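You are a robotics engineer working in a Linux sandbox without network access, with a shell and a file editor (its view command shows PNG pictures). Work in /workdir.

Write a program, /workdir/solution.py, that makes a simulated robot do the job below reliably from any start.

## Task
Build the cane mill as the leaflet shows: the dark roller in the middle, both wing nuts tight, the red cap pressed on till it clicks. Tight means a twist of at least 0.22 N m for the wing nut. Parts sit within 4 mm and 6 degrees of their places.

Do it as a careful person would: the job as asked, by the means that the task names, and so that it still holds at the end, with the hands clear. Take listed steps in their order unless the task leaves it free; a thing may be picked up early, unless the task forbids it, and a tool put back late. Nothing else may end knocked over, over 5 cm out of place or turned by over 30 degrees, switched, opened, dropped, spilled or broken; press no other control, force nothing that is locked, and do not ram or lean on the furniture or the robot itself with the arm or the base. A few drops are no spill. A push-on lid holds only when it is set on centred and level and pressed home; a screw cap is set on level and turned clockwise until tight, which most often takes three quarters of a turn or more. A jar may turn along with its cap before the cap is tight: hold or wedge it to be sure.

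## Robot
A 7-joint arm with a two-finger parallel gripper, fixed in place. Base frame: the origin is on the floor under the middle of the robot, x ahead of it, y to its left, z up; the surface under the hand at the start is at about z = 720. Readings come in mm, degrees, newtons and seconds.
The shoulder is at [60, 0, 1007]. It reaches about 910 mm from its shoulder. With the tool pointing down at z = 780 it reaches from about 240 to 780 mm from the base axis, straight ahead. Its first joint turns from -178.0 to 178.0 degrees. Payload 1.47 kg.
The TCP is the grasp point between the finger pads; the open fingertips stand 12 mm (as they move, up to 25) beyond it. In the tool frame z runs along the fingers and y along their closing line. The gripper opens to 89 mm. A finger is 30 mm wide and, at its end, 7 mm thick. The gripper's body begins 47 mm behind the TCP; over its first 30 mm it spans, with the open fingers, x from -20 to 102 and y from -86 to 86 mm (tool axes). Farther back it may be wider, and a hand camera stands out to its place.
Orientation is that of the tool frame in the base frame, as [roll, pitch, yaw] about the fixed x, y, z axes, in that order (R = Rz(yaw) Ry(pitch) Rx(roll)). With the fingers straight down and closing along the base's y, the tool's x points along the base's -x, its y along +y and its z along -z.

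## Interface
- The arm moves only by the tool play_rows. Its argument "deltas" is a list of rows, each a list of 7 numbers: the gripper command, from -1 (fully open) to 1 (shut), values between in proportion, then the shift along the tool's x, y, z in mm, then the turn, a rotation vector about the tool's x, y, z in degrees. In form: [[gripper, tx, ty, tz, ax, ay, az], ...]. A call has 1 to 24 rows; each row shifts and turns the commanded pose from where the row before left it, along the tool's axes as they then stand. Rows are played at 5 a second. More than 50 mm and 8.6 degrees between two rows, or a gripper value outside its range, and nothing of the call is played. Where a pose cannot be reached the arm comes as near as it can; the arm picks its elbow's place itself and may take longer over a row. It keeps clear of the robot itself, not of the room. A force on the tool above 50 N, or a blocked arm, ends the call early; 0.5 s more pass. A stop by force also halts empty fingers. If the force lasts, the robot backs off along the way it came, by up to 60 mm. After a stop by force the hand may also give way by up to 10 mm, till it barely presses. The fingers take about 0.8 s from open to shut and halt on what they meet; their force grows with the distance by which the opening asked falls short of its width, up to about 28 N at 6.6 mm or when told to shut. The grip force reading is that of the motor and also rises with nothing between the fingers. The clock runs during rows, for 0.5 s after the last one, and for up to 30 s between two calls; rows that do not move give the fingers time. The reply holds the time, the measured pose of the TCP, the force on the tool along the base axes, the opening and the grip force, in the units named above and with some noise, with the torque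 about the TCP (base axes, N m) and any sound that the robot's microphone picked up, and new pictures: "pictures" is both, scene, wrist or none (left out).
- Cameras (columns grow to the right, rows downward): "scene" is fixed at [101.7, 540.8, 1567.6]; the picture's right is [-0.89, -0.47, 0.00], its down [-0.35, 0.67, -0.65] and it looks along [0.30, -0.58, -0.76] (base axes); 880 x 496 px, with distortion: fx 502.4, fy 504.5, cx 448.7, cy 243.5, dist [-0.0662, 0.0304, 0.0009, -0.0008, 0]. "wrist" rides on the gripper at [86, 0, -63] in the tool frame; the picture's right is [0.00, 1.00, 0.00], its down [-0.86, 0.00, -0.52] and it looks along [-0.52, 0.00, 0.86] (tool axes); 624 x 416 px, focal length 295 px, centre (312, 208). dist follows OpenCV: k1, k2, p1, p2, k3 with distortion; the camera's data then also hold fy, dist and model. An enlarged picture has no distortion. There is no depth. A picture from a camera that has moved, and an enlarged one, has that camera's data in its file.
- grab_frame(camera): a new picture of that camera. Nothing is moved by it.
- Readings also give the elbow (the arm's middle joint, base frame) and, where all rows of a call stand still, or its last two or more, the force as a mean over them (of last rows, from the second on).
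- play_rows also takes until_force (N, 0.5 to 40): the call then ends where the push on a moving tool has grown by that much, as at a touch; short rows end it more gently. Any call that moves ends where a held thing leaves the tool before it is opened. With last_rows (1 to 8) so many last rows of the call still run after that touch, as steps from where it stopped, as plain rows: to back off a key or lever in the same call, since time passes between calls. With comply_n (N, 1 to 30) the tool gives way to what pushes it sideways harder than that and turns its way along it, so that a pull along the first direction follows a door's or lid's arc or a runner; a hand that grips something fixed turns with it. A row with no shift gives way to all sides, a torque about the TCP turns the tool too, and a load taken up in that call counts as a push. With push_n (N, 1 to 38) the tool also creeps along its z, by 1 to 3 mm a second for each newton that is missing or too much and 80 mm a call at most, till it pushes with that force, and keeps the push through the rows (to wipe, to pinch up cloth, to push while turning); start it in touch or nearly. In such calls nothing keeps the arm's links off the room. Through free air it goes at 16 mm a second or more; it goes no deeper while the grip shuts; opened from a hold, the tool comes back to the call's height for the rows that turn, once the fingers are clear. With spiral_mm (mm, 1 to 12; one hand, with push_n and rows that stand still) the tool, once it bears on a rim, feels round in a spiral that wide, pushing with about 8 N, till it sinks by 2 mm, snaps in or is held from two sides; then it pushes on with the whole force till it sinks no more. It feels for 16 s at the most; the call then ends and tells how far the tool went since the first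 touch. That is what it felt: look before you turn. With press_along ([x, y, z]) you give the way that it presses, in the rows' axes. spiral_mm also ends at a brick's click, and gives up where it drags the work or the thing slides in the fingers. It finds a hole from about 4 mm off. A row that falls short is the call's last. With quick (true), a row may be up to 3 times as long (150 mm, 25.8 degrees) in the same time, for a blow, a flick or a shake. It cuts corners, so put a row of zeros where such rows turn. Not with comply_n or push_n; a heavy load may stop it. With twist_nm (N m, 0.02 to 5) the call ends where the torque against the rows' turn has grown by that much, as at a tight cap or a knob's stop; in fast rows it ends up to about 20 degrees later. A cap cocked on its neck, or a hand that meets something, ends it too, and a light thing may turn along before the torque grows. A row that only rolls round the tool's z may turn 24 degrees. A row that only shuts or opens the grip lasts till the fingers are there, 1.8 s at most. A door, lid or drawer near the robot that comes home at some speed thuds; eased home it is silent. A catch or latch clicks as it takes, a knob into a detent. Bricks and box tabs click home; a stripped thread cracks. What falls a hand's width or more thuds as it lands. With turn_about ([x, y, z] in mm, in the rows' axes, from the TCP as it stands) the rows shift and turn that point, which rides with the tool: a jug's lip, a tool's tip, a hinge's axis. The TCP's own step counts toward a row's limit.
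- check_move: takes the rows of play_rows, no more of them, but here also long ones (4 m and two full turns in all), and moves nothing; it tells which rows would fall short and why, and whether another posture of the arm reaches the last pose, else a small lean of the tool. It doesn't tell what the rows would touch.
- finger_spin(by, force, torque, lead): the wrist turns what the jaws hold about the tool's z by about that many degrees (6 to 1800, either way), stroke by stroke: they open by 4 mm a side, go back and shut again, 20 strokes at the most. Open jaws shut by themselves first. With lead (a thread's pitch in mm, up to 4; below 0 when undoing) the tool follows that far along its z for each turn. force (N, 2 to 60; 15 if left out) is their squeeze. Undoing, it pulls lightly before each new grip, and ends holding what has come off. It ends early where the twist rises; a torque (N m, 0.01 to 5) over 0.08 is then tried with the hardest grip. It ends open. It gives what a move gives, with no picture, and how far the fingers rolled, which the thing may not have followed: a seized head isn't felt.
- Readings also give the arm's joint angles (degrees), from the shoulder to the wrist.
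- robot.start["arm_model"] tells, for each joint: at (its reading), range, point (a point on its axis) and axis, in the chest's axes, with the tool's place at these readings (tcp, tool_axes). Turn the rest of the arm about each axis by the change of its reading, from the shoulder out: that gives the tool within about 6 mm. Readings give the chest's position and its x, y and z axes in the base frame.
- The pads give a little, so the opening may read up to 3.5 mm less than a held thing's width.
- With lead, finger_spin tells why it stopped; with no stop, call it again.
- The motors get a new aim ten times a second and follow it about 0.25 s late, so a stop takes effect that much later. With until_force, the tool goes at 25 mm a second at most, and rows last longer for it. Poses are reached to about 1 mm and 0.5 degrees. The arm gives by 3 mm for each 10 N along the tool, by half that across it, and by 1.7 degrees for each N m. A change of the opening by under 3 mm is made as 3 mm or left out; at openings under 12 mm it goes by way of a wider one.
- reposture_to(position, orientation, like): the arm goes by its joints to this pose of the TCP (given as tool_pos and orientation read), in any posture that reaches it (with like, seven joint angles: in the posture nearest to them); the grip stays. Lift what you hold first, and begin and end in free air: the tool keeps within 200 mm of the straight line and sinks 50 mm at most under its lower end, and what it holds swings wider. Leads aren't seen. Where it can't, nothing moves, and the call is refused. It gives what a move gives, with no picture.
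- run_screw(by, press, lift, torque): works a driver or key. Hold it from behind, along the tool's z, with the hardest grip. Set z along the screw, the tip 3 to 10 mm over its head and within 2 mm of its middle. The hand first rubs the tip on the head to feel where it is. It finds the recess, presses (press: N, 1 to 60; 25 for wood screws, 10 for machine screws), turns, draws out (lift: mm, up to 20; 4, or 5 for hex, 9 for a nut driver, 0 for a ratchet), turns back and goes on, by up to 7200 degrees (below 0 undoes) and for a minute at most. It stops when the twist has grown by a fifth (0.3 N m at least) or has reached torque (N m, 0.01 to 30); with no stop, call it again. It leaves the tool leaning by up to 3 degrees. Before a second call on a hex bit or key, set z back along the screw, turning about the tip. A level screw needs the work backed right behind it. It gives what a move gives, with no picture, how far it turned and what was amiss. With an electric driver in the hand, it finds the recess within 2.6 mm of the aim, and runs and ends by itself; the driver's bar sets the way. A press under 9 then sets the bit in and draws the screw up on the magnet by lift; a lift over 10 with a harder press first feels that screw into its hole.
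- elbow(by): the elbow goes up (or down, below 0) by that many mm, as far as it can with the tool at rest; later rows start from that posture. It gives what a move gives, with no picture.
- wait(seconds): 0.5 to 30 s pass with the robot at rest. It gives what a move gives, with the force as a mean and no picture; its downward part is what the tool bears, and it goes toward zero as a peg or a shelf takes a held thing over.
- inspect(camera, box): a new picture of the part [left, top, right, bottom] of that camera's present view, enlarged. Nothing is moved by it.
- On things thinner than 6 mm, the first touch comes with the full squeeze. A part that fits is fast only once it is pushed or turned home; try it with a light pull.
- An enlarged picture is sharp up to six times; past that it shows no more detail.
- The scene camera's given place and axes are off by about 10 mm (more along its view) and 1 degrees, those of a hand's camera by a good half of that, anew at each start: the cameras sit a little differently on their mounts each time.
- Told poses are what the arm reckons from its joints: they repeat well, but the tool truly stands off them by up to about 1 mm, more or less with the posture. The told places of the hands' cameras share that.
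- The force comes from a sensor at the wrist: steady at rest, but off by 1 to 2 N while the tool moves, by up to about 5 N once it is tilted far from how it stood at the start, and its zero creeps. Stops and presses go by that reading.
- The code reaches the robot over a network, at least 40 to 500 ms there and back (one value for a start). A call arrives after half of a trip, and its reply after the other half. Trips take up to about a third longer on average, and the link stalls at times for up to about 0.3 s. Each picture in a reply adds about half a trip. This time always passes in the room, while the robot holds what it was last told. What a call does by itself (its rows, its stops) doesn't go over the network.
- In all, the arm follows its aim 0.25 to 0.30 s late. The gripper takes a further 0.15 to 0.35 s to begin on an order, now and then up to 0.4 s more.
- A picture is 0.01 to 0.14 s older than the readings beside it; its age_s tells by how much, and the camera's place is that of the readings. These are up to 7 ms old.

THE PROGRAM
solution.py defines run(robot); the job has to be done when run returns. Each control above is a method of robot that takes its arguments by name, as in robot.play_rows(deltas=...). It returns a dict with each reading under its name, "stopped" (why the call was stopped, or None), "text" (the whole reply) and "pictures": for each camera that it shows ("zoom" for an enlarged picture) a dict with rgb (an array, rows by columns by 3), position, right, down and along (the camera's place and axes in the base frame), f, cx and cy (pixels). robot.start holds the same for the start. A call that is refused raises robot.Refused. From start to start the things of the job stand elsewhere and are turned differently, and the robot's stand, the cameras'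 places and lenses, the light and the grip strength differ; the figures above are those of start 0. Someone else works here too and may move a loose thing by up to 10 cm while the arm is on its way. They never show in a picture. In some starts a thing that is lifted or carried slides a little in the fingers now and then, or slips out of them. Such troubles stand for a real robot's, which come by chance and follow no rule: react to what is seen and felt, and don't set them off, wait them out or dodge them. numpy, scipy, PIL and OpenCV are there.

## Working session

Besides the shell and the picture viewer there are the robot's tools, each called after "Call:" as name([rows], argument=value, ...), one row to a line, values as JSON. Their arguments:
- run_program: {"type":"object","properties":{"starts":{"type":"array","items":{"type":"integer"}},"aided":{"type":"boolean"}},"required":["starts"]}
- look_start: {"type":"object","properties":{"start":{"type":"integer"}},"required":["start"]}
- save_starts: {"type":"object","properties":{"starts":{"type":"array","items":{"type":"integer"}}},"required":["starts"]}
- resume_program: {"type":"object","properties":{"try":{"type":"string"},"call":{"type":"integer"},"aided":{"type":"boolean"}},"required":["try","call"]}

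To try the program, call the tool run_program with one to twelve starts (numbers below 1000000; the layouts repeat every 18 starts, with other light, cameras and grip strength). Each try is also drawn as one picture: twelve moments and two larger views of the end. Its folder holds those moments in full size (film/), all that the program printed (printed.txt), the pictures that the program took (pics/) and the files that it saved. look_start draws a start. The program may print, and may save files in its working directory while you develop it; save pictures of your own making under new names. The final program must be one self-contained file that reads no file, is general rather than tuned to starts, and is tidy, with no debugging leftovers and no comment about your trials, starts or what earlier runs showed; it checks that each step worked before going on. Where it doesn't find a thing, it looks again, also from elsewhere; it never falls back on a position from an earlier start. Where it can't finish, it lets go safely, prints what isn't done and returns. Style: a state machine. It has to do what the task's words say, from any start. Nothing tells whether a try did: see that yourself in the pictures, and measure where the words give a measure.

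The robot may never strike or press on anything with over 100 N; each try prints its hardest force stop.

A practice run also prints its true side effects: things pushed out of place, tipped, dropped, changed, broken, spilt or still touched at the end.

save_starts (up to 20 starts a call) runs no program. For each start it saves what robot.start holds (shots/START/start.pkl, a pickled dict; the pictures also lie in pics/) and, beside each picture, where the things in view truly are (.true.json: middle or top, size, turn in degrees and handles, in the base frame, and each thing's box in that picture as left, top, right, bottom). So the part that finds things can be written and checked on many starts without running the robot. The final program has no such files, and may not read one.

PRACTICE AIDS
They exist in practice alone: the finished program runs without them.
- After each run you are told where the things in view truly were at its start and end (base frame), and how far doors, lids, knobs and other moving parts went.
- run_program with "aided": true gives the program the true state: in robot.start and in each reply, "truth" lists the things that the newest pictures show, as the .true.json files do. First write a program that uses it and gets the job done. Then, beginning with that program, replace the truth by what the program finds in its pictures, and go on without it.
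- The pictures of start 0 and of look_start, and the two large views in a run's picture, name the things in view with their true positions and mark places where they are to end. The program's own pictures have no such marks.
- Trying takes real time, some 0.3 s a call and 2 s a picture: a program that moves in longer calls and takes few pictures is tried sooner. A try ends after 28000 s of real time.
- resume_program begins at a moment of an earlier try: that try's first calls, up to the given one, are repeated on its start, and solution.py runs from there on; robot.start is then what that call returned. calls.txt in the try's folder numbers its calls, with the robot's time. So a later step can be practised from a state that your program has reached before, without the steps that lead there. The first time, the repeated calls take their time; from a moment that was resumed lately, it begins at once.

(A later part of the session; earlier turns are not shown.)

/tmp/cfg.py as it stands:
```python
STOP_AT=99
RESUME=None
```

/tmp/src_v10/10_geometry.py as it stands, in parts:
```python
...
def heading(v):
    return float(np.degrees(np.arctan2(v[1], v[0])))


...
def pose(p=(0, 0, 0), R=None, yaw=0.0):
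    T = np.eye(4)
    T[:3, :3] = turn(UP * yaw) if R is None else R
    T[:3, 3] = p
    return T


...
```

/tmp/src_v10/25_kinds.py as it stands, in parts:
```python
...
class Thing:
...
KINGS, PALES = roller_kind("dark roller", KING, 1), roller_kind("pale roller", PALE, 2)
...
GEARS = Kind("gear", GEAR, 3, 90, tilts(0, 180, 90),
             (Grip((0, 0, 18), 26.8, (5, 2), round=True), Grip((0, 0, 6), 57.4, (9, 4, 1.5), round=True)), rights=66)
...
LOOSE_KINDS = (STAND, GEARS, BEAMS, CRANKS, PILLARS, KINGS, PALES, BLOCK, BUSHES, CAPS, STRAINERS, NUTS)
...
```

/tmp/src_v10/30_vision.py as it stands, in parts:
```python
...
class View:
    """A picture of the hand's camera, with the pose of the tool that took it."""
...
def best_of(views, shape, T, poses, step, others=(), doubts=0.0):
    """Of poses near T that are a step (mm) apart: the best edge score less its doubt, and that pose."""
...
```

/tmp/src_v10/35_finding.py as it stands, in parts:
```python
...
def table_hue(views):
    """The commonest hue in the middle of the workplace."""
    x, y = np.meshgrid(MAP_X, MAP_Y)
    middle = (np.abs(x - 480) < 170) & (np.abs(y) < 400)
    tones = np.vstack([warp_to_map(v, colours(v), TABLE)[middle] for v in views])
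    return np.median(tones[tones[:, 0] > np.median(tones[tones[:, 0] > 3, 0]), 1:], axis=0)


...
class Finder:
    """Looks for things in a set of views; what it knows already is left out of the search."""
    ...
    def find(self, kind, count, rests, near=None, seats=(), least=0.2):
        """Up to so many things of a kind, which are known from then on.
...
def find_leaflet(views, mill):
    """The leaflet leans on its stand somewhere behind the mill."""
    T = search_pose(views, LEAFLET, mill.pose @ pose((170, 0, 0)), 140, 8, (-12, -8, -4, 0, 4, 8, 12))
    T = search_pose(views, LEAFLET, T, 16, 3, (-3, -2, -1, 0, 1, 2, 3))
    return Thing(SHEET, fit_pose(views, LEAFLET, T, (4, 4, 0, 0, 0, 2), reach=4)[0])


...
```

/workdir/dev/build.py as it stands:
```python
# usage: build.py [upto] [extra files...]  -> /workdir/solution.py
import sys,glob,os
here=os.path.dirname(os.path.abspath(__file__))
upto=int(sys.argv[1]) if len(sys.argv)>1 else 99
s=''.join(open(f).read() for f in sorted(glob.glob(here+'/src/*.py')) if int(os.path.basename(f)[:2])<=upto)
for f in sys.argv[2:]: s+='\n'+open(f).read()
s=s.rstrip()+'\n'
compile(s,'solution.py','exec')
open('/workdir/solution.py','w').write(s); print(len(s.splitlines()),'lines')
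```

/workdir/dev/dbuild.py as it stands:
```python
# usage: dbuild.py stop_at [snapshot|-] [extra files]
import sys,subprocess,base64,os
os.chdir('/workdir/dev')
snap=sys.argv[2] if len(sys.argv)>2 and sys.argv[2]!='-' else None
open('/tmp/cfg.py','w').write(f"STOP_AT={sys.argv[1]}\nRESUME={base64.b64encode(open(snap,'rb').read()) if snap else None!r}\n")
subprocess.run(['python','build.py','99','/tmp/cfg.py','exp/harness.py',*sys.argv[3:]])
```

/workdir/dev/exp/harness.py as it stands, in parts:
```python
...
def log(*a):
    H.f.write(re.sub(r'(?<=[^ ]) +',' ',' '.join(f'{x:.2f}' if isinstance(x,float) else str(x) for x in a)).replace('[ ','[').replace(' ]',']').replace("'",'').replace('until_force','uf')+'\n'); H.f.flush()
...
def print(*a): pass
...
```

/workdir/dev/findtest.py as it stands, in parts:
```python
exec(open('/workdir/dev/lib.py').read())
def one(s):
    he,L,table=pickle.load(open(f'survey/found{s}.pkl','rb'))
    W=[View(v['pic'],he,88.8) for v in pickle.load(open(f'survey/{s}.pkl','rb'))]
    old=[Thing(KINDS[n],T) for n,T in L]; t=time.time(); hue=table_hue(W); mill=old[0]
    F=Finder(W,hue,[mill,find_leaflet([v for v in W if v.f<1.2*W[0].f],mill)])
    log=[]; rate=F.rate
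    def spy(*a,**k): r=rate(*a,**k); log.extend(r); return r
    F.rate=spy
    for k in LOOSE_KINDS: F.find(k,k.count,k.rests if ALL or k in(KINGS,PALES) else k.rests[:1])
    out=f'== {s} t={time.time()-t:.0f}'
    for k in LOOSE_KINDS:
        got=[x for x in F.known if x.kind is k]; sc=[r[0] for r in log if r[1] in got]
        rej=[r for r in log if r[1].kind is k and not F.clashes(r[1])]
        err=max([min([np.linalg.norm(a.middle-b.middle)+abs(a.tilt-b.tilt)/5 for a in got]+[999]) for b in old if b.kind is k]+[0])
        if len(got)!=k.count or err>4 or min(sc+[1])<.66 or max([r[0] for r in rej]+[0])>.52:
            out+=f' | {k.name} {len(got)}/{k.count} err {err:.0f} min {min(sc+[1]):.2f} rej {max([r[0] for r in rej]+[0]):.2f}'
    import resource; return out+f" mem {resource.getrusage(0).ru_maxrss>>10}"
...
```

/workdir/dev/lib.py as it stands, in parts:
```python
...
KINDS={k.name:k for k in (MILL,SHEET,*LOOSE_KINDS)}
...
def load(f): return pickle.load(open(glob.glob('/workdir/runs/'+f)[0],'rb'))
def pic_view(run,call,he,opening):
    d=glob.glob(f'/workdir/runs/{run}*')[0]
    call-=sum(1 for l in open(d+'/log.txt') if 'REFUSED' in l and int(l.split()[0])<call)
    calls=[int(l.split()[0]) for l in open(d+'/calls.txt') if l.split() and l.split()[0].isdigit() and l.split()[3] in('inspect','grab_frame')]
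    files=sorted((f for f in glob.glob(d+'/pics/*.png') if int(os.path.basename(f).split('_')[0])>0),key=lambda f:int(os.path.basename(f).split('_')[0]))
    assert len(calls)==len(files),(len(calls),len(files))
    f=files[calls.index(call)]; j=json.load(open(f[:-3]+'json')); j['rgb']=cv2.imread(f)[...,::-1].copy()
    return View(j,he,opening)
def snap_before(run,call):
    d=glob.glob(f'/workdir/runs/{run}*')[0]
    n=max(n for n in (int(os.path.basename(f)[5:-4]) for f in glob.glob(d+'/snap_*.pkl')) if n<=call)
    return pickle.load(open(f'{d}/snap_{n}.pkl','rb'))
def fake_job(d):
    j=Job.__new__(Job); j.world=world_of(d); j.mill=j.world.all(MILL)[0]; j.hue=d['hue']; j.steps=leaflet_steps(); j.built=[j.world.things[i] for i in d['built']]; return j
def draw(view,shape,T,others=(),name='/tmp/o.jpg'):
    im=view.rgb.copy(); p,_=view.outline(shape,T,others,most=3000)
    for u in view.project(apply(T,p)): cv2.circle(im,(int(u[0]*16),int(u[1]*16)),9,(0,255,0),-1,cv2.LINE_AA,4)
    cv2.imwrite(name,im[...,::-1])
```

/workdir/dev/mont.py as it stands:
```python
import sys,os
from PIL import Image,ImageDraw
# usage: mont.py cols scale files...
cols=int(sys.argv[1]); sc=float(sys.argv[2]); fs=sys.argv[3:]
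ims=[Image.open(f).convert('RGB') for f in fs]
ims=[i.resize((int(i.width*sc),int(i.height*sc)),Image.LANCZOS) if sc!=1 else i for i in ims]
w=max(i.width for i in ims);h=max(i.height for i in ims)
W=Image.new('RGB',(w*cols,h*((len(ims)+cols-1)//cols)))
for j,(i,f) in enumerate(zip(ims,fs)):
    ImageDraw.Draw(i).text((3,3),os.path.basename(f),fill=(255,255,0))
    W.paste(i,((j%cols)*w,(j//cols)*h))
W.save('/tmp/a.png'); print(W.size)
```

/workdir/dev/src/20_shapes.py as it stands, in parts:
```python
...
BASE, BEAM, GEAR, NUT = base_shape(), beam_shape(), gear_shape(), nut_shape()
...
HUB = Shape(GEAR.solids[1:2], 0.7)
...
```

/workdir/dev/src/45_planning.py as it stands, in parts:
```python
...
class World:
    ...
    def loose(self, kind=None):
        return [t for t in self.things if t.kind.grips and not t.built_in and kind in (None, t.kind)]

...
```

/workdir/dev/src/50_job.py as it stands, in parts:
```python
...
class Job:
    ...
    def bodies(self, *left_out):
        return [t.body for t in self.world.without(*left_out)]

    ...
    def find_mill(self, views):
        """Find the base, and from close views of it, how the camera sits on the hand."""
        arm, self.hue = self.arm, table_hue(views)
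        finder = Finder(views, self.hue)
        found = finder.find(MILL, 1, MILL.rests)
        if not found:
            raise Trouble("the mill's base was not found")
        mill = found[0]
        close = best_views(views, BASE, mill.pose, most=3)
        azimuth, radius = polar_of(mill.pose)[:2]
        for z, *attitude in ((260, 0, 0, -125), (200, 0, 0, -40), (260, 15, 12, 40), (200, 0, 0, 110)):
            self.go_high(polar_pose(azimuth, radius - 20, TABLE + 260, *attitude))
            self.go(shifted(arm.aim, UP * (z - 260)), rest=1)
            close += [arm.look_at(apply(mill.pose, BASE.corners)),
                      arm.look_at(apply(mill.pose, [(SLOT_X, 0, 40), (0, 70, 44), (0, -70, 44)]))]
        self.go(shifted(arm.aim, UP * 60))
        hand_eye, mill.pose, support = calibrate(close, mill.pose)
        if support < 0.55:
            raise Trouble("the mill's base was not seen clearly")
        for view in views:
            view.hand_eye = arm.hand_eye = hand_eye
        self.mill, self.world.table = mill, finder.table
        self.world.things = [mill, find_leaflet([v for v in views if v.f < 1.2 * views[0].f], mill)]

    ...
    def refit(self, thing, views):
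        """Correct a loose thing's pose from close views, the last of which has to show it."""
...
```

View /tmp/a.png

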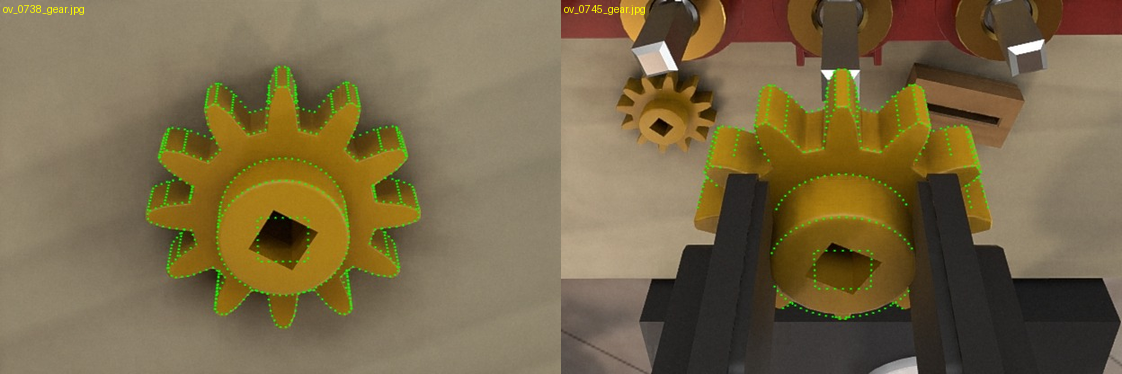

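```bash
cd /workdir/dev; cat > t_.py <<'E'
exec(open('/workdir/dev/lib.py').read())
s=11
he,L,table=pickle.load(open(f'survey/found{s}.pkl','rb'))
W=[View(v['pic'],he,88.8) for v in pickle.load(open(f'survey/{s}.pkl','rb'))]
old=[Thing(KINDS[n],T) for n,T in L]; hue=table_hue(W); mill=old[0]
print(len(W),hue,he[:3,3])
for t in old: print('old',t.kind.name,t.middle,round(t.tilt))
F=Finder(W,hue,[mill,find_leaflet([v for v in W if v.f<1.2*W[0].f],mill)])
for k in LOOSE_KINDS:
    for t in F.find(k,k.count,k.rests if k in(KINGS,PALES) else k.rests[:1],least=.66): print('new',k.name,t.middle,round(t.tilt))
import glob
for f in glob.glob(f'/workdir/shots/{s}/pics/*scene*.true.json'):
    j=json.load(open(f)); 
    for t in (j if isinstance(j,list) else j.get('things',j)): print(t.get('name'),t.get('middle') or t.get('top'))
cv2.imwrite('/tmp/o.jpg',np.vstack([np.hstack([W[i].rgb for i in (0,5)]),np.hstack([W[i].rgb for i in (10,15)])])[...,::-1])
E
python t_.py; sed -n 845,882p ../runs/046_start112/log.txt | cut -c1-220
```

```text
25 [0.2 0.1] [ 81.2  -4.3 -74.7]
old base [ 619.2 -134.7  791.4] 0
old leaflet [ 891.9 -153.2  858. ] 0
old rack [673.7 203.3 734. ] 0
old strainer holder [589.6 266.3 728.1] 0
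old gear [507.8 -74.8 731. ] 0
old gear [ 805.6 -367.8  731. ] 0
old gear [ 569.9 -353.6  731. ] 0
old head beam [ 481.8 -487.3  726. ] 0
old crank [ 686.8 -340.4  750. ] 0
old pillar [ 510.8 -189.2  757.5] 0
old pillar [ 676.7 -428.   757.5] 0
old dark roller [462.6  36.  798. ] 0
old pale roller [386.7  80.8 786. ] 0
old bush [792.4 204.2 731.5] 0
old bush [522.5 256.  731.5] 0
old bush [415.5 218.9 731.5] 0
old bush [521.1 114.6 731.5] 0
old bush [597.7 405.3 731.5] 0
old bush [733.9 -28.1 731.5] 0
old red cap [ 453.9 -235.   728. ] 0
old strainer [ 456.1 -161.2  739. ] 0
old wing nut [ 407.4 -293.4  729.3] 90
old wing nut [387.6  -5.9 729.3] 90
new rack [673.6 203.1 734. ] 0
new gear [507.8 -74.8 731. ] 0
new gear [ 805.8 -368.   731. ] 0
new pillar [ 510.8 -188.8  757.5] 0
new dark roller [462.5  35.9 798. ] 0
new strainer holder [587.9 265.7 728.1] 0
new bush [415.7 219.1 731.5] 0
new bush [522.2 255.8 731.5] 0
new bush [520.3 115.1 731.5] 0
new red cap [ 453.8 -235.   728. ] 0
new strainer [ 456.2 -161.3  739. ] 0
new wing nut [ 407.4 -293.4  729.3] 90
pale roller None
brass bush None
brass bush None
brass bush None
black pillar None
brass bush None
brass bush None
brass bush None
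dark king roller None
red head beam None
yellow gear None
yellow gear None
black pillar None
yellow gear None
mill crank None
juice strainer None
  738 fit gear s 0.80 d(tool) [-0.1 0.5 -0.1] rot [-0. 0. -0.]
  738 fit gear s 0.85 d(tool) [-0.3 0. -0.] rot [-0. 0. 0.]
738 [3253s] PICK middle gear
  739 t1414 rows 3r z0 -> at [542.7 -333.2 848.6] e[-0.2 -0. 0.7] F [-0.7 -0.3 0.7] Mz 0.01 w 42.40 
  740 t1415 rows 1r z-0 -> at [542.7 -333.2 848.7] e[0.5 0.1 0.6] F [-1. -0.3 1.] Mz 0.02 w 42.40 
  741 t1420 rows 13r z90 {uf: 8} -> at [542.5 -333.1 758.] e[0.3 0.3 -0.1] F [-0.9 -0.2 0.7] Mz 0.00 w 42.40 
  742 t1422 rows 3r z0 -> at [542.5 -333.2 758.1] e[0.3 0.2 0.] F [-0.7 -0.5 0.8] Mz 0.01 w 26.80 
742 [3267s] SEAT middle gear
  way low 26 z [63 75 106 199 232 232 251 251]
  743 t1427 rows 24r z-213 -> part [11. -16.7 213.7] yaw 178.6 tilt 0.1 e[0. 0.4 0.4] F [-0.8 0. -0.8] Mz 0.01 w 26.80 
  744 t1429 rows 4r z5 -> part [-0.6 -0.1 208.5] yaw 179.8 tilt 0.2 e[-0.2 -0.2 0.5] F [-0.6 -0.3 -1.1] Mz 0.01 w 26.80 
  745 fit gear s 0.82 d(tool) [0.7 0.6 -1.1] rot [0. -0.1 -0.1]
  746 fit x s 0.90 d(tool) [2. 0.6 -0.] rot [-0. 0. -0.1]
  747 t1431 rows 1r z14 -> part [2. -0.9 195.2] yaw -179.6 tilt 0.3 e[-0. -0.2 0.2] F [-0.5 -0.2 -0.9] Mz 0.01 w 26.80 
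  748 t1434 rows 14r z40 {uf: 6} -> part [2. -0.3 177.2] yaw -179.7 tilt 0.2 F [-1.3 0.4 0.6] Mz 0.00 w 26.80 @9: touch
  749 t1435 rows 8r z22 {uf: 9} -> part [2.6 -0.4 177.3] yaw -179.7 tilt 0.2 F [-0.9 0.1 -0.2] Mz 0.01 w 26.80 @4: touch
  750 t1452 rows 5r z0 {push_n: 9, spiral_mm: 2.5, press_along: [-0.003083561384753784, -0.0007426607955257148, 0.9999949700394148]} -> part [2.9 -2.4 177.4] yaw -178.5 tilt 0.6 F [-2.8 0.9 7.] Mz -0.02 w 26.80 went: [-0
  751 t1454 rows 8r z22 {uf: 6} -> part [2. -2.3 177.8] yaw 179.1 tilt 0.5 F [0.7 1.4 1.2] Mz 0.02 w 26.80 @4: touch
  752 t1455 rows 8r z21 {uf: 9} -> part [1.2 -1.6 178.1] yaw 177.8 tilt 0.6 F [0.5 1.6 1.8] Mz 0.02 w 26.80 @4: touch
  753 t1458 rows 12r z0 {push_n: 6, press_along: [-0.002993695599159849, -0.0007013114197207932, 0.9999952729633035]} -> part [0.8 -2.1 177.3] yaw 177.5 tilt 1.0 F [1. 2.1 4.4] Mz 0.01 w 26.80 
  754 t1475 rows 5r z0 {push_n: 9, spiral_mm: 2.5, press_along: [-0.002993695599159849, -0.0007013114197207932, 0.9999952729633035]} -> part [2.2 -1. 176.5] yaw 177.1 tilt 0.8 F [-0.8 3. 7.1] Mz 0.02 w 26.40 went: [1.8, 
  755 t1477 rows 8r z21 {uf: 6} -> part [1.8 -1.7 176.5] yaw -179.5 tilt 0.1 F [-2. 1.1 2.6] Mz 0.01 w 26.40 @3: touch
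  756 t1478 rows 8r z19 {uf: 9} -> part [1.8 -1.5 176.4] yaw -179.5 tilt 0.3 F [-1.5 0.4 1.5] Mz 0.02 w 26.40 @4: touch
  757 t1481 rows 12r z0 {push_n: 6, press_along: [-0.0029812754149345553, -0.0006363237533323796, 0.9999953535336961]} -> part [2.2 -1.3 176.5] yaw -179.4 tilt 0.2 F [-3.5 1.3 3.6] Mz 0.01 w 26.40 
  758 t1498 rows 5r z0 {push_n: 9, spiral_mm: 2.5, press_along: [-0.0029812754149345553, -0.0006363237533323796, 0.9999953535336961]} -> part [0.9 -0.4 175.5] yaw 179.9 tilt 2.3 F [-1.9 0.6 7.1] Mz 0.07 w 26.40 went: [-1
  759 t1499 rows 7r z20 {uf: 6} -> part [2.1 0.6 175.5] yaw -179.0 tilt 0.2 F [-3. -1.5 2.6] Mz 0.01 w 26.40 @3: touch
  760 t1501 rows 7r z19 {uf: 9} -> part [2.2 0.8 175.6] yaw -178.9 tilt 0.9 F [-2.9 -2.2 2.6] Mz 0.03 w 26.40 @3: touch
  761 t1504 rows 12r z0 {push_n: 6, press_along: [-0.0035368528104381216, -0.009495048874656293, 0.999948666041945]} -> part [2.7 1.2 175.9] yaw -178.8 tilt 1.1 F [-4.4 -2.1 3.5] Mz 0.04 w 26.40 
  762 t1518 rows 5r z0 {push_n: 9, spiral_mm: 2.5, press_along: [-0.0035368528104381216, -0.009495048874656293, 0.999948666041945]} -> part [-0.1 1. 141.1] yaw -178.8 tilt 3.1 F [-1.1 -1.1 6.] Mz 0.01 w 26.40 went: [-4.8
  763 t1520 rows 2r z0 {uf: 6} -> part [-0.1 1. 141.1] yaw -178.9 tilt 3.1 e[0. 0. 0.] F [-0.9 -0.5 1.3] Mz 0.01 w 26.40 
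  764 t1523 rows 16r z-14 -> part [0.5 -0.5 155.1] yaw -179.8 tilt 0.1 e[0.4 -0.4 -0.4] F [-1.1 -0.1 -0.7] Mz 0.02 w 26.40 
  765 t1526 rows 9r z20 {uf: 6} -> part [1. 0.1 140.3] yaw -179.8 tilt 0.1 F [-1.3 -0.2 0.9] Mz 0.02 w 26.40 @8: touch
  766 t1527 rows 3r z0 -> at [482.8 70. 897.2] e[0.9 0.2 0.2] F [-0.9 -0.3 1.] Mz 0.02 w 34.00 
766 [3894s] CHECK middle gear
  767 t1529 rows 6r z-100 -> at [481.9 70.3 997.8] e[-0. 0.5 0.4] F [-0.5 -0.1 1.] Mz 0.01 w 34.00 
  769 t1531 rows 4r z0 -> at [482. 9.6 997.8] e[0.1 -0.2 0.4] F [-0.7 -0.5 0.9] Mz 0.01 w 34.00 
  770 fit gear s 0.81 d(tool) [1.8 0.3 -0.5] rot [0.2 -0. 1.5]
770 [3901s] CHOOSE left gear
```

```bash
cd /workdir/dev; cat > t_.py <<'E'
exec(open('/workdir/dev/lib.py').read())
import re
def case(run,call):
    d=snap_before(run,call-1); j=fake_job(d); j.troubles=[]; j.mistaken=[]
    he=d['hand_eye'] if 'hand_eye' in d else d['he']
    lines=[l.split() for l in open(glob.glob(f'/workdir/runs/{run}*')[0]+'/calls.txt')]
    cs=[int(l[0]) for l in lines if l and l[0].isdigit() and l[3] in('inspect','grab_frame') and int(l[0])<=call][-3:]
    views=[pic_view(run,c,he,88.8) for c in cs[1:]]
    tool=views[-1].tool
    g=min(j.world.loose(GEARS),key=lambda t:np.linalg.norm((t.middle-tool[:3,3])[:2]))
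    y0=heading(g.pose[:3,0]); j.refit(g,views); T=g.pose
    sc=[best_of(views,HUB,T,[T@pose(yaw=y)],0.7,j.bodies(g))[0] for y in (0,30,60)]
    sc1=[best_of(views[-1:],HUB,T,[T@pose(yaw=y)],0.7,j.bodies(g))[0] for y in (0,30,60)]
    print(run,call,cs,g.middle,'yaw %.0f -> %.0f'%(y0%90,heading(T[:3,0])%90),np.round(sc,2)*100,np.round(sc1,2)*100)
    draw(views[-1],GEAR,T,name=f'/tmp/g_{run[-3:]}_{call}.jpg')
print(snap_before('046_start112',737).keys())
for run in ('046_start111','046_start112','046_start113','046_start114','046_start116'):
    for l in open(f'/workdir/runs/{run}/log.txt'):
        m=re.match(r'(\d+) \[\d+s\] PICK \w+ gear',l)
        if m:
            try: case(run,int(m[1]))
            except Exception as e: print(run,m[1],'ERR',repr(e))
E
python t_.py; python mont.py 5 0.5 /tmp/g_1*.jpg
```

```text
dict_keys(['things', 'built', 'table', 'hue', 'he', 'n', 'sweeps', 'jaws', 'start'])
046_start111 854 ERR ValueError('845 is not in list')
046_start111 877 ERR ValueError('868 is not in list')
046_start111 903 ERR ValueError('894 is not in list')
046_start112 738 ERR ValueError('731 is not in list')
046_start112 777 ERR ValueError('770 is not in list')
046_start112 800 ERR ValueError('793 is not in list')
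046_start112 824 ERR ValueError('817 is not in list')
046_start113 705 ERR ValueError('698 is not in list')
046_start113 728 ERR ValueError('721 is not in list')
046_start113 752 ERR ValueError('745 is not in list')
046_start114 672 ERR ValueError('670 is not in list')
046_start114 696 ERR ValueError('694 is not in list')
046_start114 719 ERR ValueError('717 is not in list')
046_start116 728 ERR ValueError('721 is not in list')
046_start116 752 ERR ValueError('745 is not in list')
046_start116 776 ERR ValueError('769 is not in list')Traceback (most recent call last):
  File "/workdir/dev/mont.py", line 5, in <module>
    ims=[Image.open(f).convert('RGB') for f in fs]
         ~~~~~~~~~~^^^
    fp = builtins.open(filename, "rb")
FileNotFoundError: [Errno 2] No such file or directory: '/tmp/g_1*.jpg'
```

```bash
cd /workdir/dev; python - <<'E'
s=open('t_.py').read()
s=s.replace("""    cs=[int(l[0]) for l in lines if l and l[0].isdigit() and l[3] in('inspect','grab_frame') and int(l[0])<=call][-3:]
""","""    off=sum(1 for l in open(f'/workdir/runs/{run}/log.txt') if 'REFUSED' in l and int(l.split()[0])<call)
    cs=[int(l[0])+off for l in lines if l and l[0].isdigit() and l[3] in('inspect','grab_frame') and int(l[0])+off<=call][-3:]
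""")
open('t_.py','w').write(s)
E
python t_.py; python mont.py 5 0.5 /tmp/g_1*.jpg
```

```text
dict_keys(['things', 'built', 'table', 'hue', 'he', 'n', 'sweeps', 'jaws', 'start'])
046_start111 854 [850, 851, 854] [ 546.5 -302.   734.5] yaw 56 -> 56 [76. 62. 57.] [85. 68. 63.]
046_start111 877 [873, 874, 877] [ 361.1 -192.5  731.2] yaw 88 -> 88 [82. 66. 63.] [88. 73. 70.]
046_start111 903 [899, 900, 903] [ 654.8 -262.9  733.9] yaw 5 -> 5 [81. 66. 64.] [86. 75. 70.]
046_start112 738 [734, 735, 738] [ 542.1 -333.4  731.2] yaw 70 -> 40 [85. 66. 62.] [89. 72. 67.]
046_start112 777 [773, 774, 777] [343.6 172.4 731.3] yaw 47 -> 47 [86. 70. 63.] [90. 73. 66.]
046_start112 800 [796, 797, 800] [605.9 -18.2 731. ] yaw 78 -> 78 [81. 66. 60.] [86. 68. 62.]
046_start112 824 [820, 821, 824] [604.9 -16.4 731.6] yaw 77 -> 77 [81. 64. 61.] [85. 69. 63.]
046_start113 705 [701, 702, 705] [ 415.4 -287.2  731.1] yaw 15 -> 15 [87. 69. 63.] [89. 73. 69.]
046_start113 728 [724, 725, 728] [ 568.  -322.7  731.2] yaw 2 -> 2 [88. 70. 64.] [91. 75. 70.]
046_start113 752 [748, 749, 752] [ 506.5 -230.1  731.1] yaw 4 -> 4 [88. 69. 64.] [92. 75. 71.]
046_start114 672 [668, 669, 672] [ 295.  -471.4  731.1] yaw 11 -> 11 [85. 63. 58.] [86. 67. 59.]
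046_start114 696 [692, 693, 696] [ 344.1 -210.6  731.1] yaw 24 -> 24 [86. 66. 59.] [88. 68. 63.]
046_start114 719 [715, 716, 719] [ 557.3 -259.5  731.1] yaw 3 -> 3 [85. 64. 59.] [89. 69. 62.]
046_start116 728 [724, 725, 728] [ 571.2 -428.9  731.2] yaw 89 -> 89 [86. 71. 67.] [89. 77. 72.]
046_start116 752 [748, 749, 752] [ 542.8 -147.9  731.1] yaw 10 -> 10 [86. 70. 67.] [91. 78. 75.]
046_start116 776 [772, 773, 776] [ 622.2 -263.6  731. ] yaw 13 -> 13 [88. 74. 69.] [91. 78. 73.]
(1560, 832)
```

```bash
cd /workdir/dev; (time timeout 570 python waytest.py 0 1 2 3 4 5 6 7 8 9 10 12 13 14 15 16 17) 2>&1 | tail -24
```

```text
== 0 z med 64 mean 81 clear 12 tw 0.1
== 1 z med 70 mean 88 clear 19 tw 0.1
== 2 STRAINER False g3 hc2.0 c0.1 L0/0 z med 49 mean 76 clear 12 tw 0.1
== 3 STRAINER True g0 hc2.4 c3.3 L1/0 z med 66 mean 88 clear 17 tw 0.1
== 4 z med 99 mean 109 clear 12 tw 0.1
== 5 z med 72 mean 92 clear 12 tw 0.1
== 6 z med 85 mean 100 clear 20 tw 0.1
== 7 z med 75 mean 96 clear 14 tw 0.1
== 8 [wing nut b0 L0/60 r240 s-163/-6] [red cap b1 L3/0 r229 s-5/-5] z med 79 mean 98 clear 12 tw 0.2
== 9 z med 75 mean 96 clear 19 tw 0.1
== 10 STRAINER False g0 hc0.0 c0.0 L0/0 [wing nut b0 L0/60 r535 s87/19] z med 92 mean 107 clear 20 tw 0.3
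== 12 z med 74 mean 90 clear 13 tw 0.1
== 13 z med 85 mean 100 clear 19 tw 0.1
== 14 [bush b0 L10/10 r754 s31/3] z med 66 mean 87 clear 14 tw 0.3
== 15 z med 64 mean 90 clear 12 tw 0.2
== 16 STRAINER False g0 hc0.0 c0.0 L0/0 STRAINER False g3 hc3.0 c0.4 L0/0 STRAINER True g0 hc2.4 c3.1 L0/0 z med 83 mean 95 clear 12 tw 0.1
== 17 STRAINER True g0 hc0.0 c3.1 L0/0 [wing nut b0 L0/60 r340 s162/6] z med 72 mean 92 clear 12 tw 0.4

real	5m5.453s
user	9m54.710s
sys	0m0.221s
```

```bash
cd /workdir/dev; awk 'length>120' src/*.py; python dbuild.py 99; wc -l ../solution.py; cp -r src /tmp/src_v11
```

```text
2496 lines
2496 ../solution.py
```

Call:
run_program(starts=[117,118,119,120,121,122])

```text
start 117: the program ran to its end; ended at 1825 s after 971 calls; force stops 0; side effects: none; picture: runs/048_start117/film.png
truly, at the start (base frame, mm): pale roller middle [289.0, 623.0, 786.0], turned -110.0 degrees; brass bush middle [751.0, 378.0, 731.0], turned -60.0 degrees; brass bush middle [613.0, 424.0, 731.0], turned 83.0 degrees; brass bush middle [279.0, 312.0, 731.0], turned 161.0 degrees; black pillar middle [714.0, -225.0, 757.0], turned -70.0 degrees; brass bush middle [334.0, 426.0, 731.0], turned -123.0 degrees; brass bush middle [356.0, 296.0, 731.0], turned -86.0 degrees; brass bush middle [326.0, 526.0, 731.0], turned 106.0 degrees; dark king roller middle [640.0, 145.0, 768.0], turned 129.0 degrees; red head beam middle [377.0, -86.0, 726.0], turned 89.0 degrees; yellow gear middle [496.0, -251.0, 731.0], turned 29.0 degrees; yellow gear middle [294.0, -248.0, 731.0], turned 107.0 degrees; black pillar middle [579.0, -44.0, 757.0], turned -109.0 degrees; yellow gear middle [387.0, -278.0, 731.0], turned -52.0 degrees; mill crank middle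 [467.0, -130.0, 751.0], turned 45.0 degrees; juice strainer middle [375.0, 132.0, 744.0], turned -83.0 degrees
truly, at the end (base frame, mm): pale roller middle [481.0, 171.0, 819.0], turned -75.0 degrees; black pillar middle [481.0, 226.0, 801.0], turned 10.0 degrees; dark king roller middle [481.0, 120.0, 830.0], turned -90.0 degrees; red head beam middle [481.0, 121.0, 845.0], turned -90.0 degrees; yellow gear middle [481.0, 171.0, 871.0], turned 105.0 degrees; yellow gear middle [481.0, 121.0, 871.0], turned 180.0 degrees; black pillar middle [480.0, 15.0, 801.0], turned -52.0 degrees; yellow gear middle [480.0, 69.0, 871.0], turned -75.0 degrees; mill crank middle [436.0, 121.0, 912.0], turned 180.0 degrees; juice strainer middle [431.0, 120.0, 765.0], turned -89.0 degrees; pale roller middle [481.0, 70.0, 818.0], turned 105.0 degrees; wing nut middle [480.0, 14.0, 864.0], turned -14.0 degrees; wing nut middle [480.0, 226.0, 864.0], turned 7.0 degrees; red shaft cap middle [480.0, 120.0, 906.0], turned -173.0 degrees; strainer holder middle [375.0, 132.0, 728.0], turned -83.0 degrees; leaflet middle [760.0, 109.0, 853.0], turned -91.0 degrees
built 20 calls 971 real 3149s cpu 225s

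start 118: the program ran to its end; ended at 1874 s after 983 calls; force stops 0; side effects: none; picture: runs/048_start118/film.png
truly, at the start (base frame, mm): pale roller middle [336.0, 527.0, 786.0], turned 45.0 degrees; brass bush middle [343.0, 265.0, 731.0], turned -77.0 degrees; brass bush middle [608.0, 135.0, 731.0], turned -111.0 degrees; brass bush middle [416.0, 355.0, 731.0], turned -136.0 degrees; black pillar middle [303.0, -107.0, 757.0], turned 118.0 degrees; brass bush middle [233.0, 362.0, 731.0], turned -123.0 degrees; brass bush middle [304.0, 112.0, 731.0], turned 28.0 degrees; brass bush middle [405.0, 284.0, 731.0], turned -32.0 degrees; dark king roller middle [387.0, 93.0, 798.0], turned 25.0 degrees; red head beam middle [350.0, -258.0, 726.0], turned 173.0 degrees; yellow gear middle [542.0, -195.0, 731.0], turned -42.0 degrees; yellow gear middle [311.0, -415.0, 731.0], turned 105.0 degrees; black pillar middle [649.0, -272.0, 757.0], turned -109.0 degrees; yellow gear middle [386.0, -48.0, 731.0], turned 95.0 degrees; mill crank middle [461.0, -389.0, 751.0], turned -87.0 degrees; juice strainer middle [298.0, -7.0, 744.0], turned -65.0 degrees
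truly, at the end (base frame, mm): pale roller middle [480.0, -32.0, 818.0], turned 104.0 degrees; brass bush middle [481.0, 70.0, 849.0], turned -135.0 degrees; black pillar middle [480.0, 125.0, 801.0], turned -142.0 degrees; dark king roller middle [480.0, 19.0, 830.0], turned 0.0 degrees; red head beam middle [481.0, 19.0, 845.0], turned -90.0 degrees; yellow gear middle [479.0, 19.0, 871.0], turned 0.0 degrees; yellow gear middle [480.0, 70.0, 871.0], turned 105.0 degrees; black pillar middle [480.0, -87.0, 801.0], turned -152.0 degrees; yellow gear middle [480.0, -31.0, 871.0], turned 105.0 degrees; mill crank middle [434.0, 19.0, 911.0], turned 180.0 degrees; juice strainer middle [430.0, 19.0, 765.0], turned 89.0 degrees; pale roller middle [480.0, 70.0, 818.0], turned -75.0 degrees; wing nut middle [480.0, 126.0, 864.0], turned -1.0 degrees; wing nut middle [480.0, -86.0, 864.0], turned 151.0 degrees; red shaft cap middle [479.0, 19.0, 907.0], turned -124.0 degrees; strainer holder middle [297.0, -7.0, 728.0], turned -65.0 degrees
built 20 calls 983 real 3164s cpu 262s

start 119: the program ran to its end; ended at 2120 s after 1091 calls; force stops 1, the hardest at 55 N; side effects: none; picture: runs/048_start119/film.png
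truly, at the start (base frame, mm): pale roller middle [569.0, 267.0, 744.0], turned -103.0 degrees; brass bush middle [517.0, 118.0, 731.0], turned 133.0 degrees; brass bush middle [732.0, -26.0, 731.0], turned -105.0 degrees; brass bush middle [519.0, 257.0, 731.0], turned -105.0 degrees; black pillar middle [678.0, -424.0, 757.0], turned 17.0 degrees; brass bush middle [791.0, 206.0, 731.0], turned 138.0 degrees; brass bush middle [595.0, 407.0, 731.0], turned -169.0 degrees; brass bush middle [411.0, 220.0, 731.0], turned 116.0 degrees; dark king roller middle [460.0, 39.0, 798.0], turned -106.0 degrees; red head beam middle [484.0, -482.0, 726.0], turned -95.0 degrees; yellow gear middle [505.0, -71.0, 731.0], turned 174.0 degrees; yellow gear middle [570.0, -349.0, 731.0], turned -110.0 degrees; black pillar middle [510.0, -184.0, 757.0], turned 31.0 degrees; yellow gear middle [807.0, -362.0, 731.0], turned 105.0 degrees; mill crank middle [686.0, -335.0, 751.0], turned 99.0 degrees; juice strainer middle [455.0, -156.0, 744.0], turned -90.0 degrees
truly, at the end (base frame, mm): pale roller middle [631.0, -182.0, 818.0], turned 15.0 degrees; brass bush middle [631.0, -80.0, 849.0], turned -94.0 degrees; black pillar middle [630.0, -237.0, 801.0], turned 7.0 degrees; dark king roller middle [631.0, -131.0, 830.0], turned 180.0 degrees; red head beam middle [631.0, -131.0, 845.0], turned -90.0 degrees; yellow gear middle [631.0, -80.0, 871.0], turned -165.0 degrees; yellow gear middle [631.0, -131.0, 871.0], turned -90.0 degrees; black pillar middle [630.0, -25.0, 801.0], turned 1.0 degrees; yellow gear middle [631.0, -182.0, 871.0], turned 15.0 degrees; mill crank middle [586.0, -131.0, 912.0], turned -180.0 degrees; juice strainer middle [581.0, -130.0, 765.0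], turned -90.0 degrees; pale roller middle [630.0, -80.0, 818.0], turned 104.0 degrees; wing nut middle [630.0, -236.0, 864.0], turned 130.0 degrees; wing nut middle [630.0, -24.0, 864.0], turned 156.0 degrees; red shaft cap middle [630.0, -130.0, 906.0], turned 30.0 degrees; strainer holder middle [455.0, -156.0, 728.0], turned -89.0 degrees
built 20 calls 1091 real 3514s cpu 225s

start 120: the program ran to its end; ended at 1865 s after 915 calls; force stops 0; side effects: none; picture: runs/048_start120/film.png
truly, at the start (base frame, mm): pale roller middle [501.0, 432.0, 786.0], turned -17.0 degrees; brass bush middle [429.0, 183.0, 731.0], turned -97.0 degrees; brass bush middle [435.0, 101.0, 731.0], turned 148.0 degrees; brass bush middle [375.0, 46.0, 731.0], turned 104.0 degrees; black pillar middle [462.0, -75.0, 757.0], turned -21.0 degrees; brass bush middle [486.0, 196.0, 731.0], turned -135.0 degrees; brass bush middle [503.0, 297.0, 731.0], turned -121.0 degrees; brass bush middle [413.0, 377.0, 731.0], turned 168.0 degrees; dark king roller middle [683.0, -64.0, 798.0], turned 141.0 degrees; red head beam middle [469.0, -325.0, 726.0], turned 65.0 degrees; yellow gear middle [647.0, -404.0, 731.0], turned 92.0 degrees; yellow gear middle [691.0, -238.0, 731.0], turned -89.0 degrees; black pillar middle [662.0, -170.0, 757.0], turned 147.0 degrees; yellow gear middle [336.0, -275.0, 731.0], turned -65.0 degrees; mill crank middle [347.0, -98.0, 751.0], turned -98.0 degrees; juice strainer middle [455.0, -2.0, 744.0], turned -102.0 degrees
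truly, at the end (base frame, mm): pale roller middle [580.0, 72.0, 818.0], turned -165.0 degrees; brass bush middle [580.0, 72.0, 849.0], turned 93.0 degrees; black pillar middle [580.0, -86.0, 801.0], turned -52.0 degrees; dark king roller middle [581.0, 20.0, 830.0], turned 180.0 degrees; red head beam middle [580.0, 20.0, 845.0], turned -90.0 degrees; yellow gear middle [580.0, 73.0, 871.0], turned -165.0 degrees; yellow gear middle [581.0, 21.0, 871.0], turned -90.0 degrees; black pillar middle [580.0, 126.0, 801.0], turned -143.0 degrees; yellow gear middle [580.0, -31.0, 871.0], turned -75.0 degrees; mill crank middle [536.0, 21.0, 912.0], turned 180.0 degrees; juice strainer middle [530.0, 19.0, 765.0], turned -90.0 degrees; pale roller middle [579.0, -31.0, 818.0], turned -165.0 degrees; wing nut middle [580.0, -86.0, 864.0], turned -31.0 degrees; wing nut middle [580.0, 126.0, 864.0], turned -4.0 degrees; red shaft cap middle [581.0, 21.0, 906.0], turned -20.0 degrees; strainer holder middle [455.0, -2.0, 728.0], turned -102.0 degrees
built 20 calls 915 real 3086s cpu 209s

start 121: the program ran to its end; ended at 1609 s after 809 calls; force stops 0; side effects: none; picture: runs/048_start121/film.png
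truly, at the start (base frame, mm): pale roller middle [670.0, 440.0, 786.0], turned 43.0 degrees; brass bush middle [659.0, 170.0, 731.0], turned 111.0 degrees; brass bush middle [294.0, -49.0, 731.0], turned 11.0 degrees; brass bush middle [373.0, 412.0, 731.0], turned 29.0 degrees; black pillar middle [441.0, -299.0, 757.0], turned -27.0 degrees; brass bush middle [313.0, 92.0, 731.0], turned 7.0 degrees; brass bush middle [358.0, 207.0, 731.0], turned -75.0 degrees; brass bush middle [283.0, 250.0, 731.0], turned 102.0 degrees; dark king roller middle [389.0, 84.0, 798.0], turned -160.0 degrees; red head beam middle [333.0, -347.0, 726.0], turned -100.0 degrees; yellow gear middle [384.0, -174.0, 731.0], turned 102.0 degrees; yellow gear middle [629.0, -291.0, 731.0], turned 150.0 degrees; black pillar middle [573.0, -400.0, 757.0], turned 134.0 degrees; yellow gear middle [448.0, -484.0, 731.0], turned 38.0 degrees; mill crank middle [527.0, -234.0, 751.0], turned 49.0 degrees; juice strainer middle [407.0, -75.0, 744.0], turned -95.0 degrees
truly, at the end (base frame, mm): pale roller middle [530.0, -82.0, 818.0], turned -76.0 degrees; brass bush middle [529.0, -82.0, 849.0], turned -90.0 degrees; black pillar middle [530.0, -137.0, 801.0], turned -56.0 degrees; dark king roller middle [530.0, -30.0, 830.0], turned 180.0 degrees; red head beam middle [530.0, -30.0, 845.0], turned -90.0 degrees; yellow gear middle [530.0, 22.0, 871.0], turned -165.0 degrees; yellow gear middle [530.0, -82.0, 871.0], turned 105.0 degrees; black pillar middle [530.0, 76.0, 801.0], turned -134.0 degrees; yellow gear middle [529.0, -30.0, 871.0], turned 89.0 degrees; mill crank middle [484.0, -30.0, 911.0], turned -180.0 degrees; juice strainer middle [480.0, -30.0, 765.0], turned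 -90.0 degrees; pale roller middle [530.0, 21.0, 818.0], turned -165.0 degrees; wing nut middle [530.0, 76.0, 864.0], turned 172.0 degrees; wing nut middle [530.0, -136.0, 864.0], turned 140.0 degrees; red shaft cap middle [528.0, -30.0, 907.0], turned 96.0 degrees; strainer holder middle [407.0, -75.0, 728.0], turned -95.0 degrees
built 20 calls 809 real 2944s cpu 142s

start 122: the program ran to its end; ended at 1577 s after 827 calls; force stops 0; side effects: none; picture: runs/048_start122/film.png
truly, at the start (base frame, mm): pale roller middle [461.0, 377.0, 786.0], turned 79.0 degrees; brass bush middle [787.0, 214.0, 731.0], turned -136.0 degrees; brass bush middle [478.0, 261.0, 731.0], turned -78.0 degrees; brass bush middle [381.0, 293.0, 731.0], turned -70.0 degrees; black pillar middle [607.0, -306.0, 757.0], turned 91.0 degrees; brass bush middle [602.0, 431.0, 731.0], turned -131.0 degrees; brass bush middle [357.0, 428.0, 731.0], turned 15.0 degrees; brass bush middle [408.0, 12.0, 731.0], turned 71.0 degrees; dark king roller middle [657.0, 107.0, 798.0], turned 97.0 degrees; red head beam middle [278.0, -486.0, 726.0], turned -88.0 degrees; yellow gear middle [648.0, -380.0, 731.0], turned -119.0 degrees; yellow gear middle [384.0, -358.0, 731.0], turned -44.0 degrees; black pillar middle [506.0, -237.0, 757.0], turned -24.0 degrees; yellow gear middle [638.0, -214.0, 731.0], turned 26.0 degrees; mill crank middle [405.0, -481.0, 751.0], turned -77.0 degrees; juice strainer middle [395.0, -154.0, 744.0], turned -80.0 degrees
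truly, at the end (base frame, mm): pale roller middle [530.0, -82.0, 818.0], turned -75.0 degrees; brass bush middle [530.0, -82.0, 849.0], turned 176.0 degrees; black pillar middle [530.0, 76.0, 801.0], turned 173.0 degrees; dark king roller middle [530.0, -31.0, 830.0], turned 90.0 degrees; red head beam middle [531.0, -31.0, 845.0], turned -90.0 degrees; yellow gear middle [529.0, -31.0, 871.0], turned -90.0 degrees; yellow gear middle [530.0, 20.0, 871.0], turned -75.0 degrees; black pillar middle [530.0, -137.0, 801.0], turned -57.0 degrees; yellow gear middle [530.0, -82.0, 871.0], turned 15.0 degrees; mill crank middle [484.0, -31.0, 911.0], turned 180.0 degrees; juice strainer middle [481.0, -29.0, 765.0], turned -90.0 degrees; pale roller middle [530.0, 21.0, 818.0], turned -165.0 degrees; wing nut middle [530.0, -136.0, 864.0], turned -37.0 degrees; wing nut middle [530.0, 76.0, 864.0], turned 169.0 degrees; red shaft cap middle [528.0, -31.0, 907.0], turned 77.0 degrees; strainer holder middle [395.0, -154.0, 728.0], turned -80.0 degrees
built 20 calls 827 real 2677s cpu 142s
```

```bash
cd /workdir/dev; grep -E "TROUBLE|thud|moved \[\(|REFUSED|out of reach|way HIGH|crack" ../runs/048*/log.txt | cut -c1-230 | sed 's#../runs/048_##'; cat ../runs/048_start119/stops.txt 2>/dev/null | head; ls ../runs/048_start119 | grep -v -E "^ov_|^snap_"; ls ../runs/048_start119/film
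```

```text
start117/log.txt:363 TROUBLE in seat: the bush did not arrive (stopped in row 12: the held thing left the tool; the commanded pose is now the measured one)
start117/log.txt:819 TROUBLE in seat: the gear did not arrive (stopped in row 8: the held thing left the tool; the commanded pose is now the measured one)
start117/log.txt:891 TROUBLE in seat: the crank did not arrive (stopped in row 6: the held thing left the tool; the commanded pose is now the measured one)
start118/log.txt:225 TROUBLE in seat: the pale roller did not arrive (stopped in row 9: the held thing left the tool; the commanded pose is now the measured one)
start118/log.txt:249 TROUBLE in seat: the pale roller did not arrive (stopped in row 10: the held thing left the tool; the commanded pose is now the measured one)
start118/log.txt:309 TROUBLE in set_down: the pale roller did not arrive (stopped in row 7: the held thing left the tool; the commanded pose is now the measured one)
start118/log.txt:464 TROUBLE in seat: the bush did not arrive (stopped in row 8: the held thing left the tool; the commanded pose is now the measured one)
start119/log.txt:227 TROUBLE in seat: the dark roller did not arrive (stopped in row 8: the held thing left the tool; the commanded pose is now the measured one)
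start119/log.txt:335 TROUBLE in seat: the pale roller did not arrive (stopped in row 5: the held thing left the tool; the commanded pose is now the measured one)
start119/log.txt:401 TROUBLE in set_down: the pillar did not arrive (stopped in row 5: the held thing left the tool; the commanded pose is now the measured one)
start119/log.txt:626 TROUBLE in set_down: the wing nut did not arrive (stopped in row 8: the held thing left the tool; the commanded pose is now the measured one)
start119/log.txt:  875 t1763 rows 18r z95 -> part [-165.9 277.3 25.6] yaw -164.8 tilt 0.5 e[-15.5 -14.7 5.7] F [-0.1 0.4 -2.] Mz -0.07 w 26.80 out of reach, approached as far as the arm can: row 14 (row 14: the arm wou
start119/log.txt:875 TROUBLE in set_down: there is no free way for the arm
start119/log.txt:  877 t1767 rows 21r z-116 {uf: 10} -> part [-165.4 277.2 35.8] yaw -164.8 tilt 0.5 e[0.5 -0.1 -199.3] F [0. 0.1 -1.7] Mz -0.02 w 26.80 out of reach, approached as far as the arm can: row 2 (row 2: the
start119/log.txt:  878 t1768 rows 15r z41 {uf: 4} -> part [-165.8 276.8 20.8] yaw -164.9 tilt 0.5 e[-0.4 -0.3 59.] F [0. 0.3 -1.9] Mz -0.05 w 26.80 out of reach, approached as far as the arm can: row 4 (row 4: the arm 
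start119/log.txt:  880 t1772 rows 22r z-118 {uf: 10} -> at [454.7 143.3 780.6] e[0.3 -0.1 -212.7] F [0. 0. 0.] Mz -0.02 w 34.00 out of reach, approached as far as the arm can: row 1 (row 1: the arm would meet the robot
start119/log.txt:882 TROUBLE in search: a move over the table was stopped (the force on the tool passed its limit at 55 N (the readings are from after the stop); the commanded pose is now the measured one)
start119/log.txt:  962 t1880 rows 13r z-121 -> part [-111. 25.3 122.3] yaw -179.9 tilt 0.0 F [0. 0.5 0.] Mz -0.02 w 0.00 heard: thud | stops so far: 1, the hardest at 55 N | @3: the held thing left the tool
start119/log.txt:962 TROUBLE in seat: the crank did not arrive (stopped in row 3: the held thing left the tool; the commanded pose is now the measured one)
start119/log.txt:1003 TROUBLE in seat: the crank did not arrive (stopped in row 14: the held thing left the tool; the commanded pose is now the measured one)
start119/log.txt:  1027 t2003 rows 24r z-45 -> part [-176.5 273.3 57.1] yaw -69.2 tilt 86.5 e[-25.5 -107.7 -27.3] F [-0.1 0.2 -1.3] Mz -0.04 w 22.00 out of reach, approached as far as the arm can: row 10 (row 10: the a
start119/log.txt:1029 reposture_to REFUSED it found no way there; nothing moved
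start119/log.txt:1030 reposture_to REFUSED it found no way there; nothing moved
start119/log.txt:1032 reposture_to REFUSED it found no way there; nothing moved
start120/log.txt:91 TROUBLE in seat: the bush did not arrive (stopped in row 5: the held thing left the tool; the commanded pose is now the measured one)
start120/log.txt:184 TROUBLE in seat: the bush did not arrive (stopped in row 24: the held thing left the tool; the commanded pose is now the measured one)
start120/log.txt:626 TROUBLE in set_down: the wing nut did not arrive (stopped in row 16: the held thing left the tool; the commanded pose is now the measured one)
start120/log.txt:677 TROUBLE in set_down: the wing nut did not arrive (stopped in row 22: the held thing left the tool; the commanded pose is now the measured one)
start122/log.txt:402 TROUBLE in seat: the bush did not arrive (stopped in row 8: the held thing left the tool; the commanded pose is now the measured one)
start122/log.txt:745 TROUBLE in seat: the crank did not arrive (stopped in row 11: the held thing left the tool; the commanded pose is now the measured one)
75 stopped in row 6: the force on the tool changed by as much as was asked; the commanded pose now lies on the row's line, as far along as the tool got
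92 stopped in row 11: the force on the tool changed by as much as was asked; the commanded pose now lies on the row's line, as far along as the tool got
112 stopped in row 5: the force on the tool changed by as much as was asked; the commanded pose now lies on the row's line, as far along as the tool got
127 stopped in row 5: the force on the tool changed by as much as was asked; the commanded pose now lies on the row's line, as far along as the tool got
169 stopped in row 5: the force on the tool changed by as much as was asked; the commanded pose now lies on the row's line, as far along as the tool got
210 stopped in row 5: the force on the tool changed by as much as was asked; the commanded pose now lies on the row's line, as far along as the tool got
227 stopped in row 8: the held thing left the tool; the commanded pose is now the measured one
255 stopped in row 6: the force on the tool changed by as much as was asked; the commanded pose now lies on the row's line, as far along as the tool got
272 stopped in row 14: the force on the tool changed by as much as was asked; the commanded pose now lies on the row's line, as far along as the tool got
293 stopped in row 11: the force on the tool changed by as much as was asked; the commanded pose now lies on the row's line, as far along as the tool got
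calls.txt
film
film.png
log.txt
pics
printed.txt
search1016.pkl
search240.pkl
search348.pkl
search414.pkl
search639.pkl
search740.pkl
search975.pkl
solution.py
stops.txt
sweep1.pkl
sweep2.pkl
00_0s.png
01_56s.png
02_129s.png
03_211s.png
04_329s.png
05_512s.png
06_710s.png
07_973s.png
08_1203s.png
09_1485s.png
10_1739s.png
11_2120s.png
```

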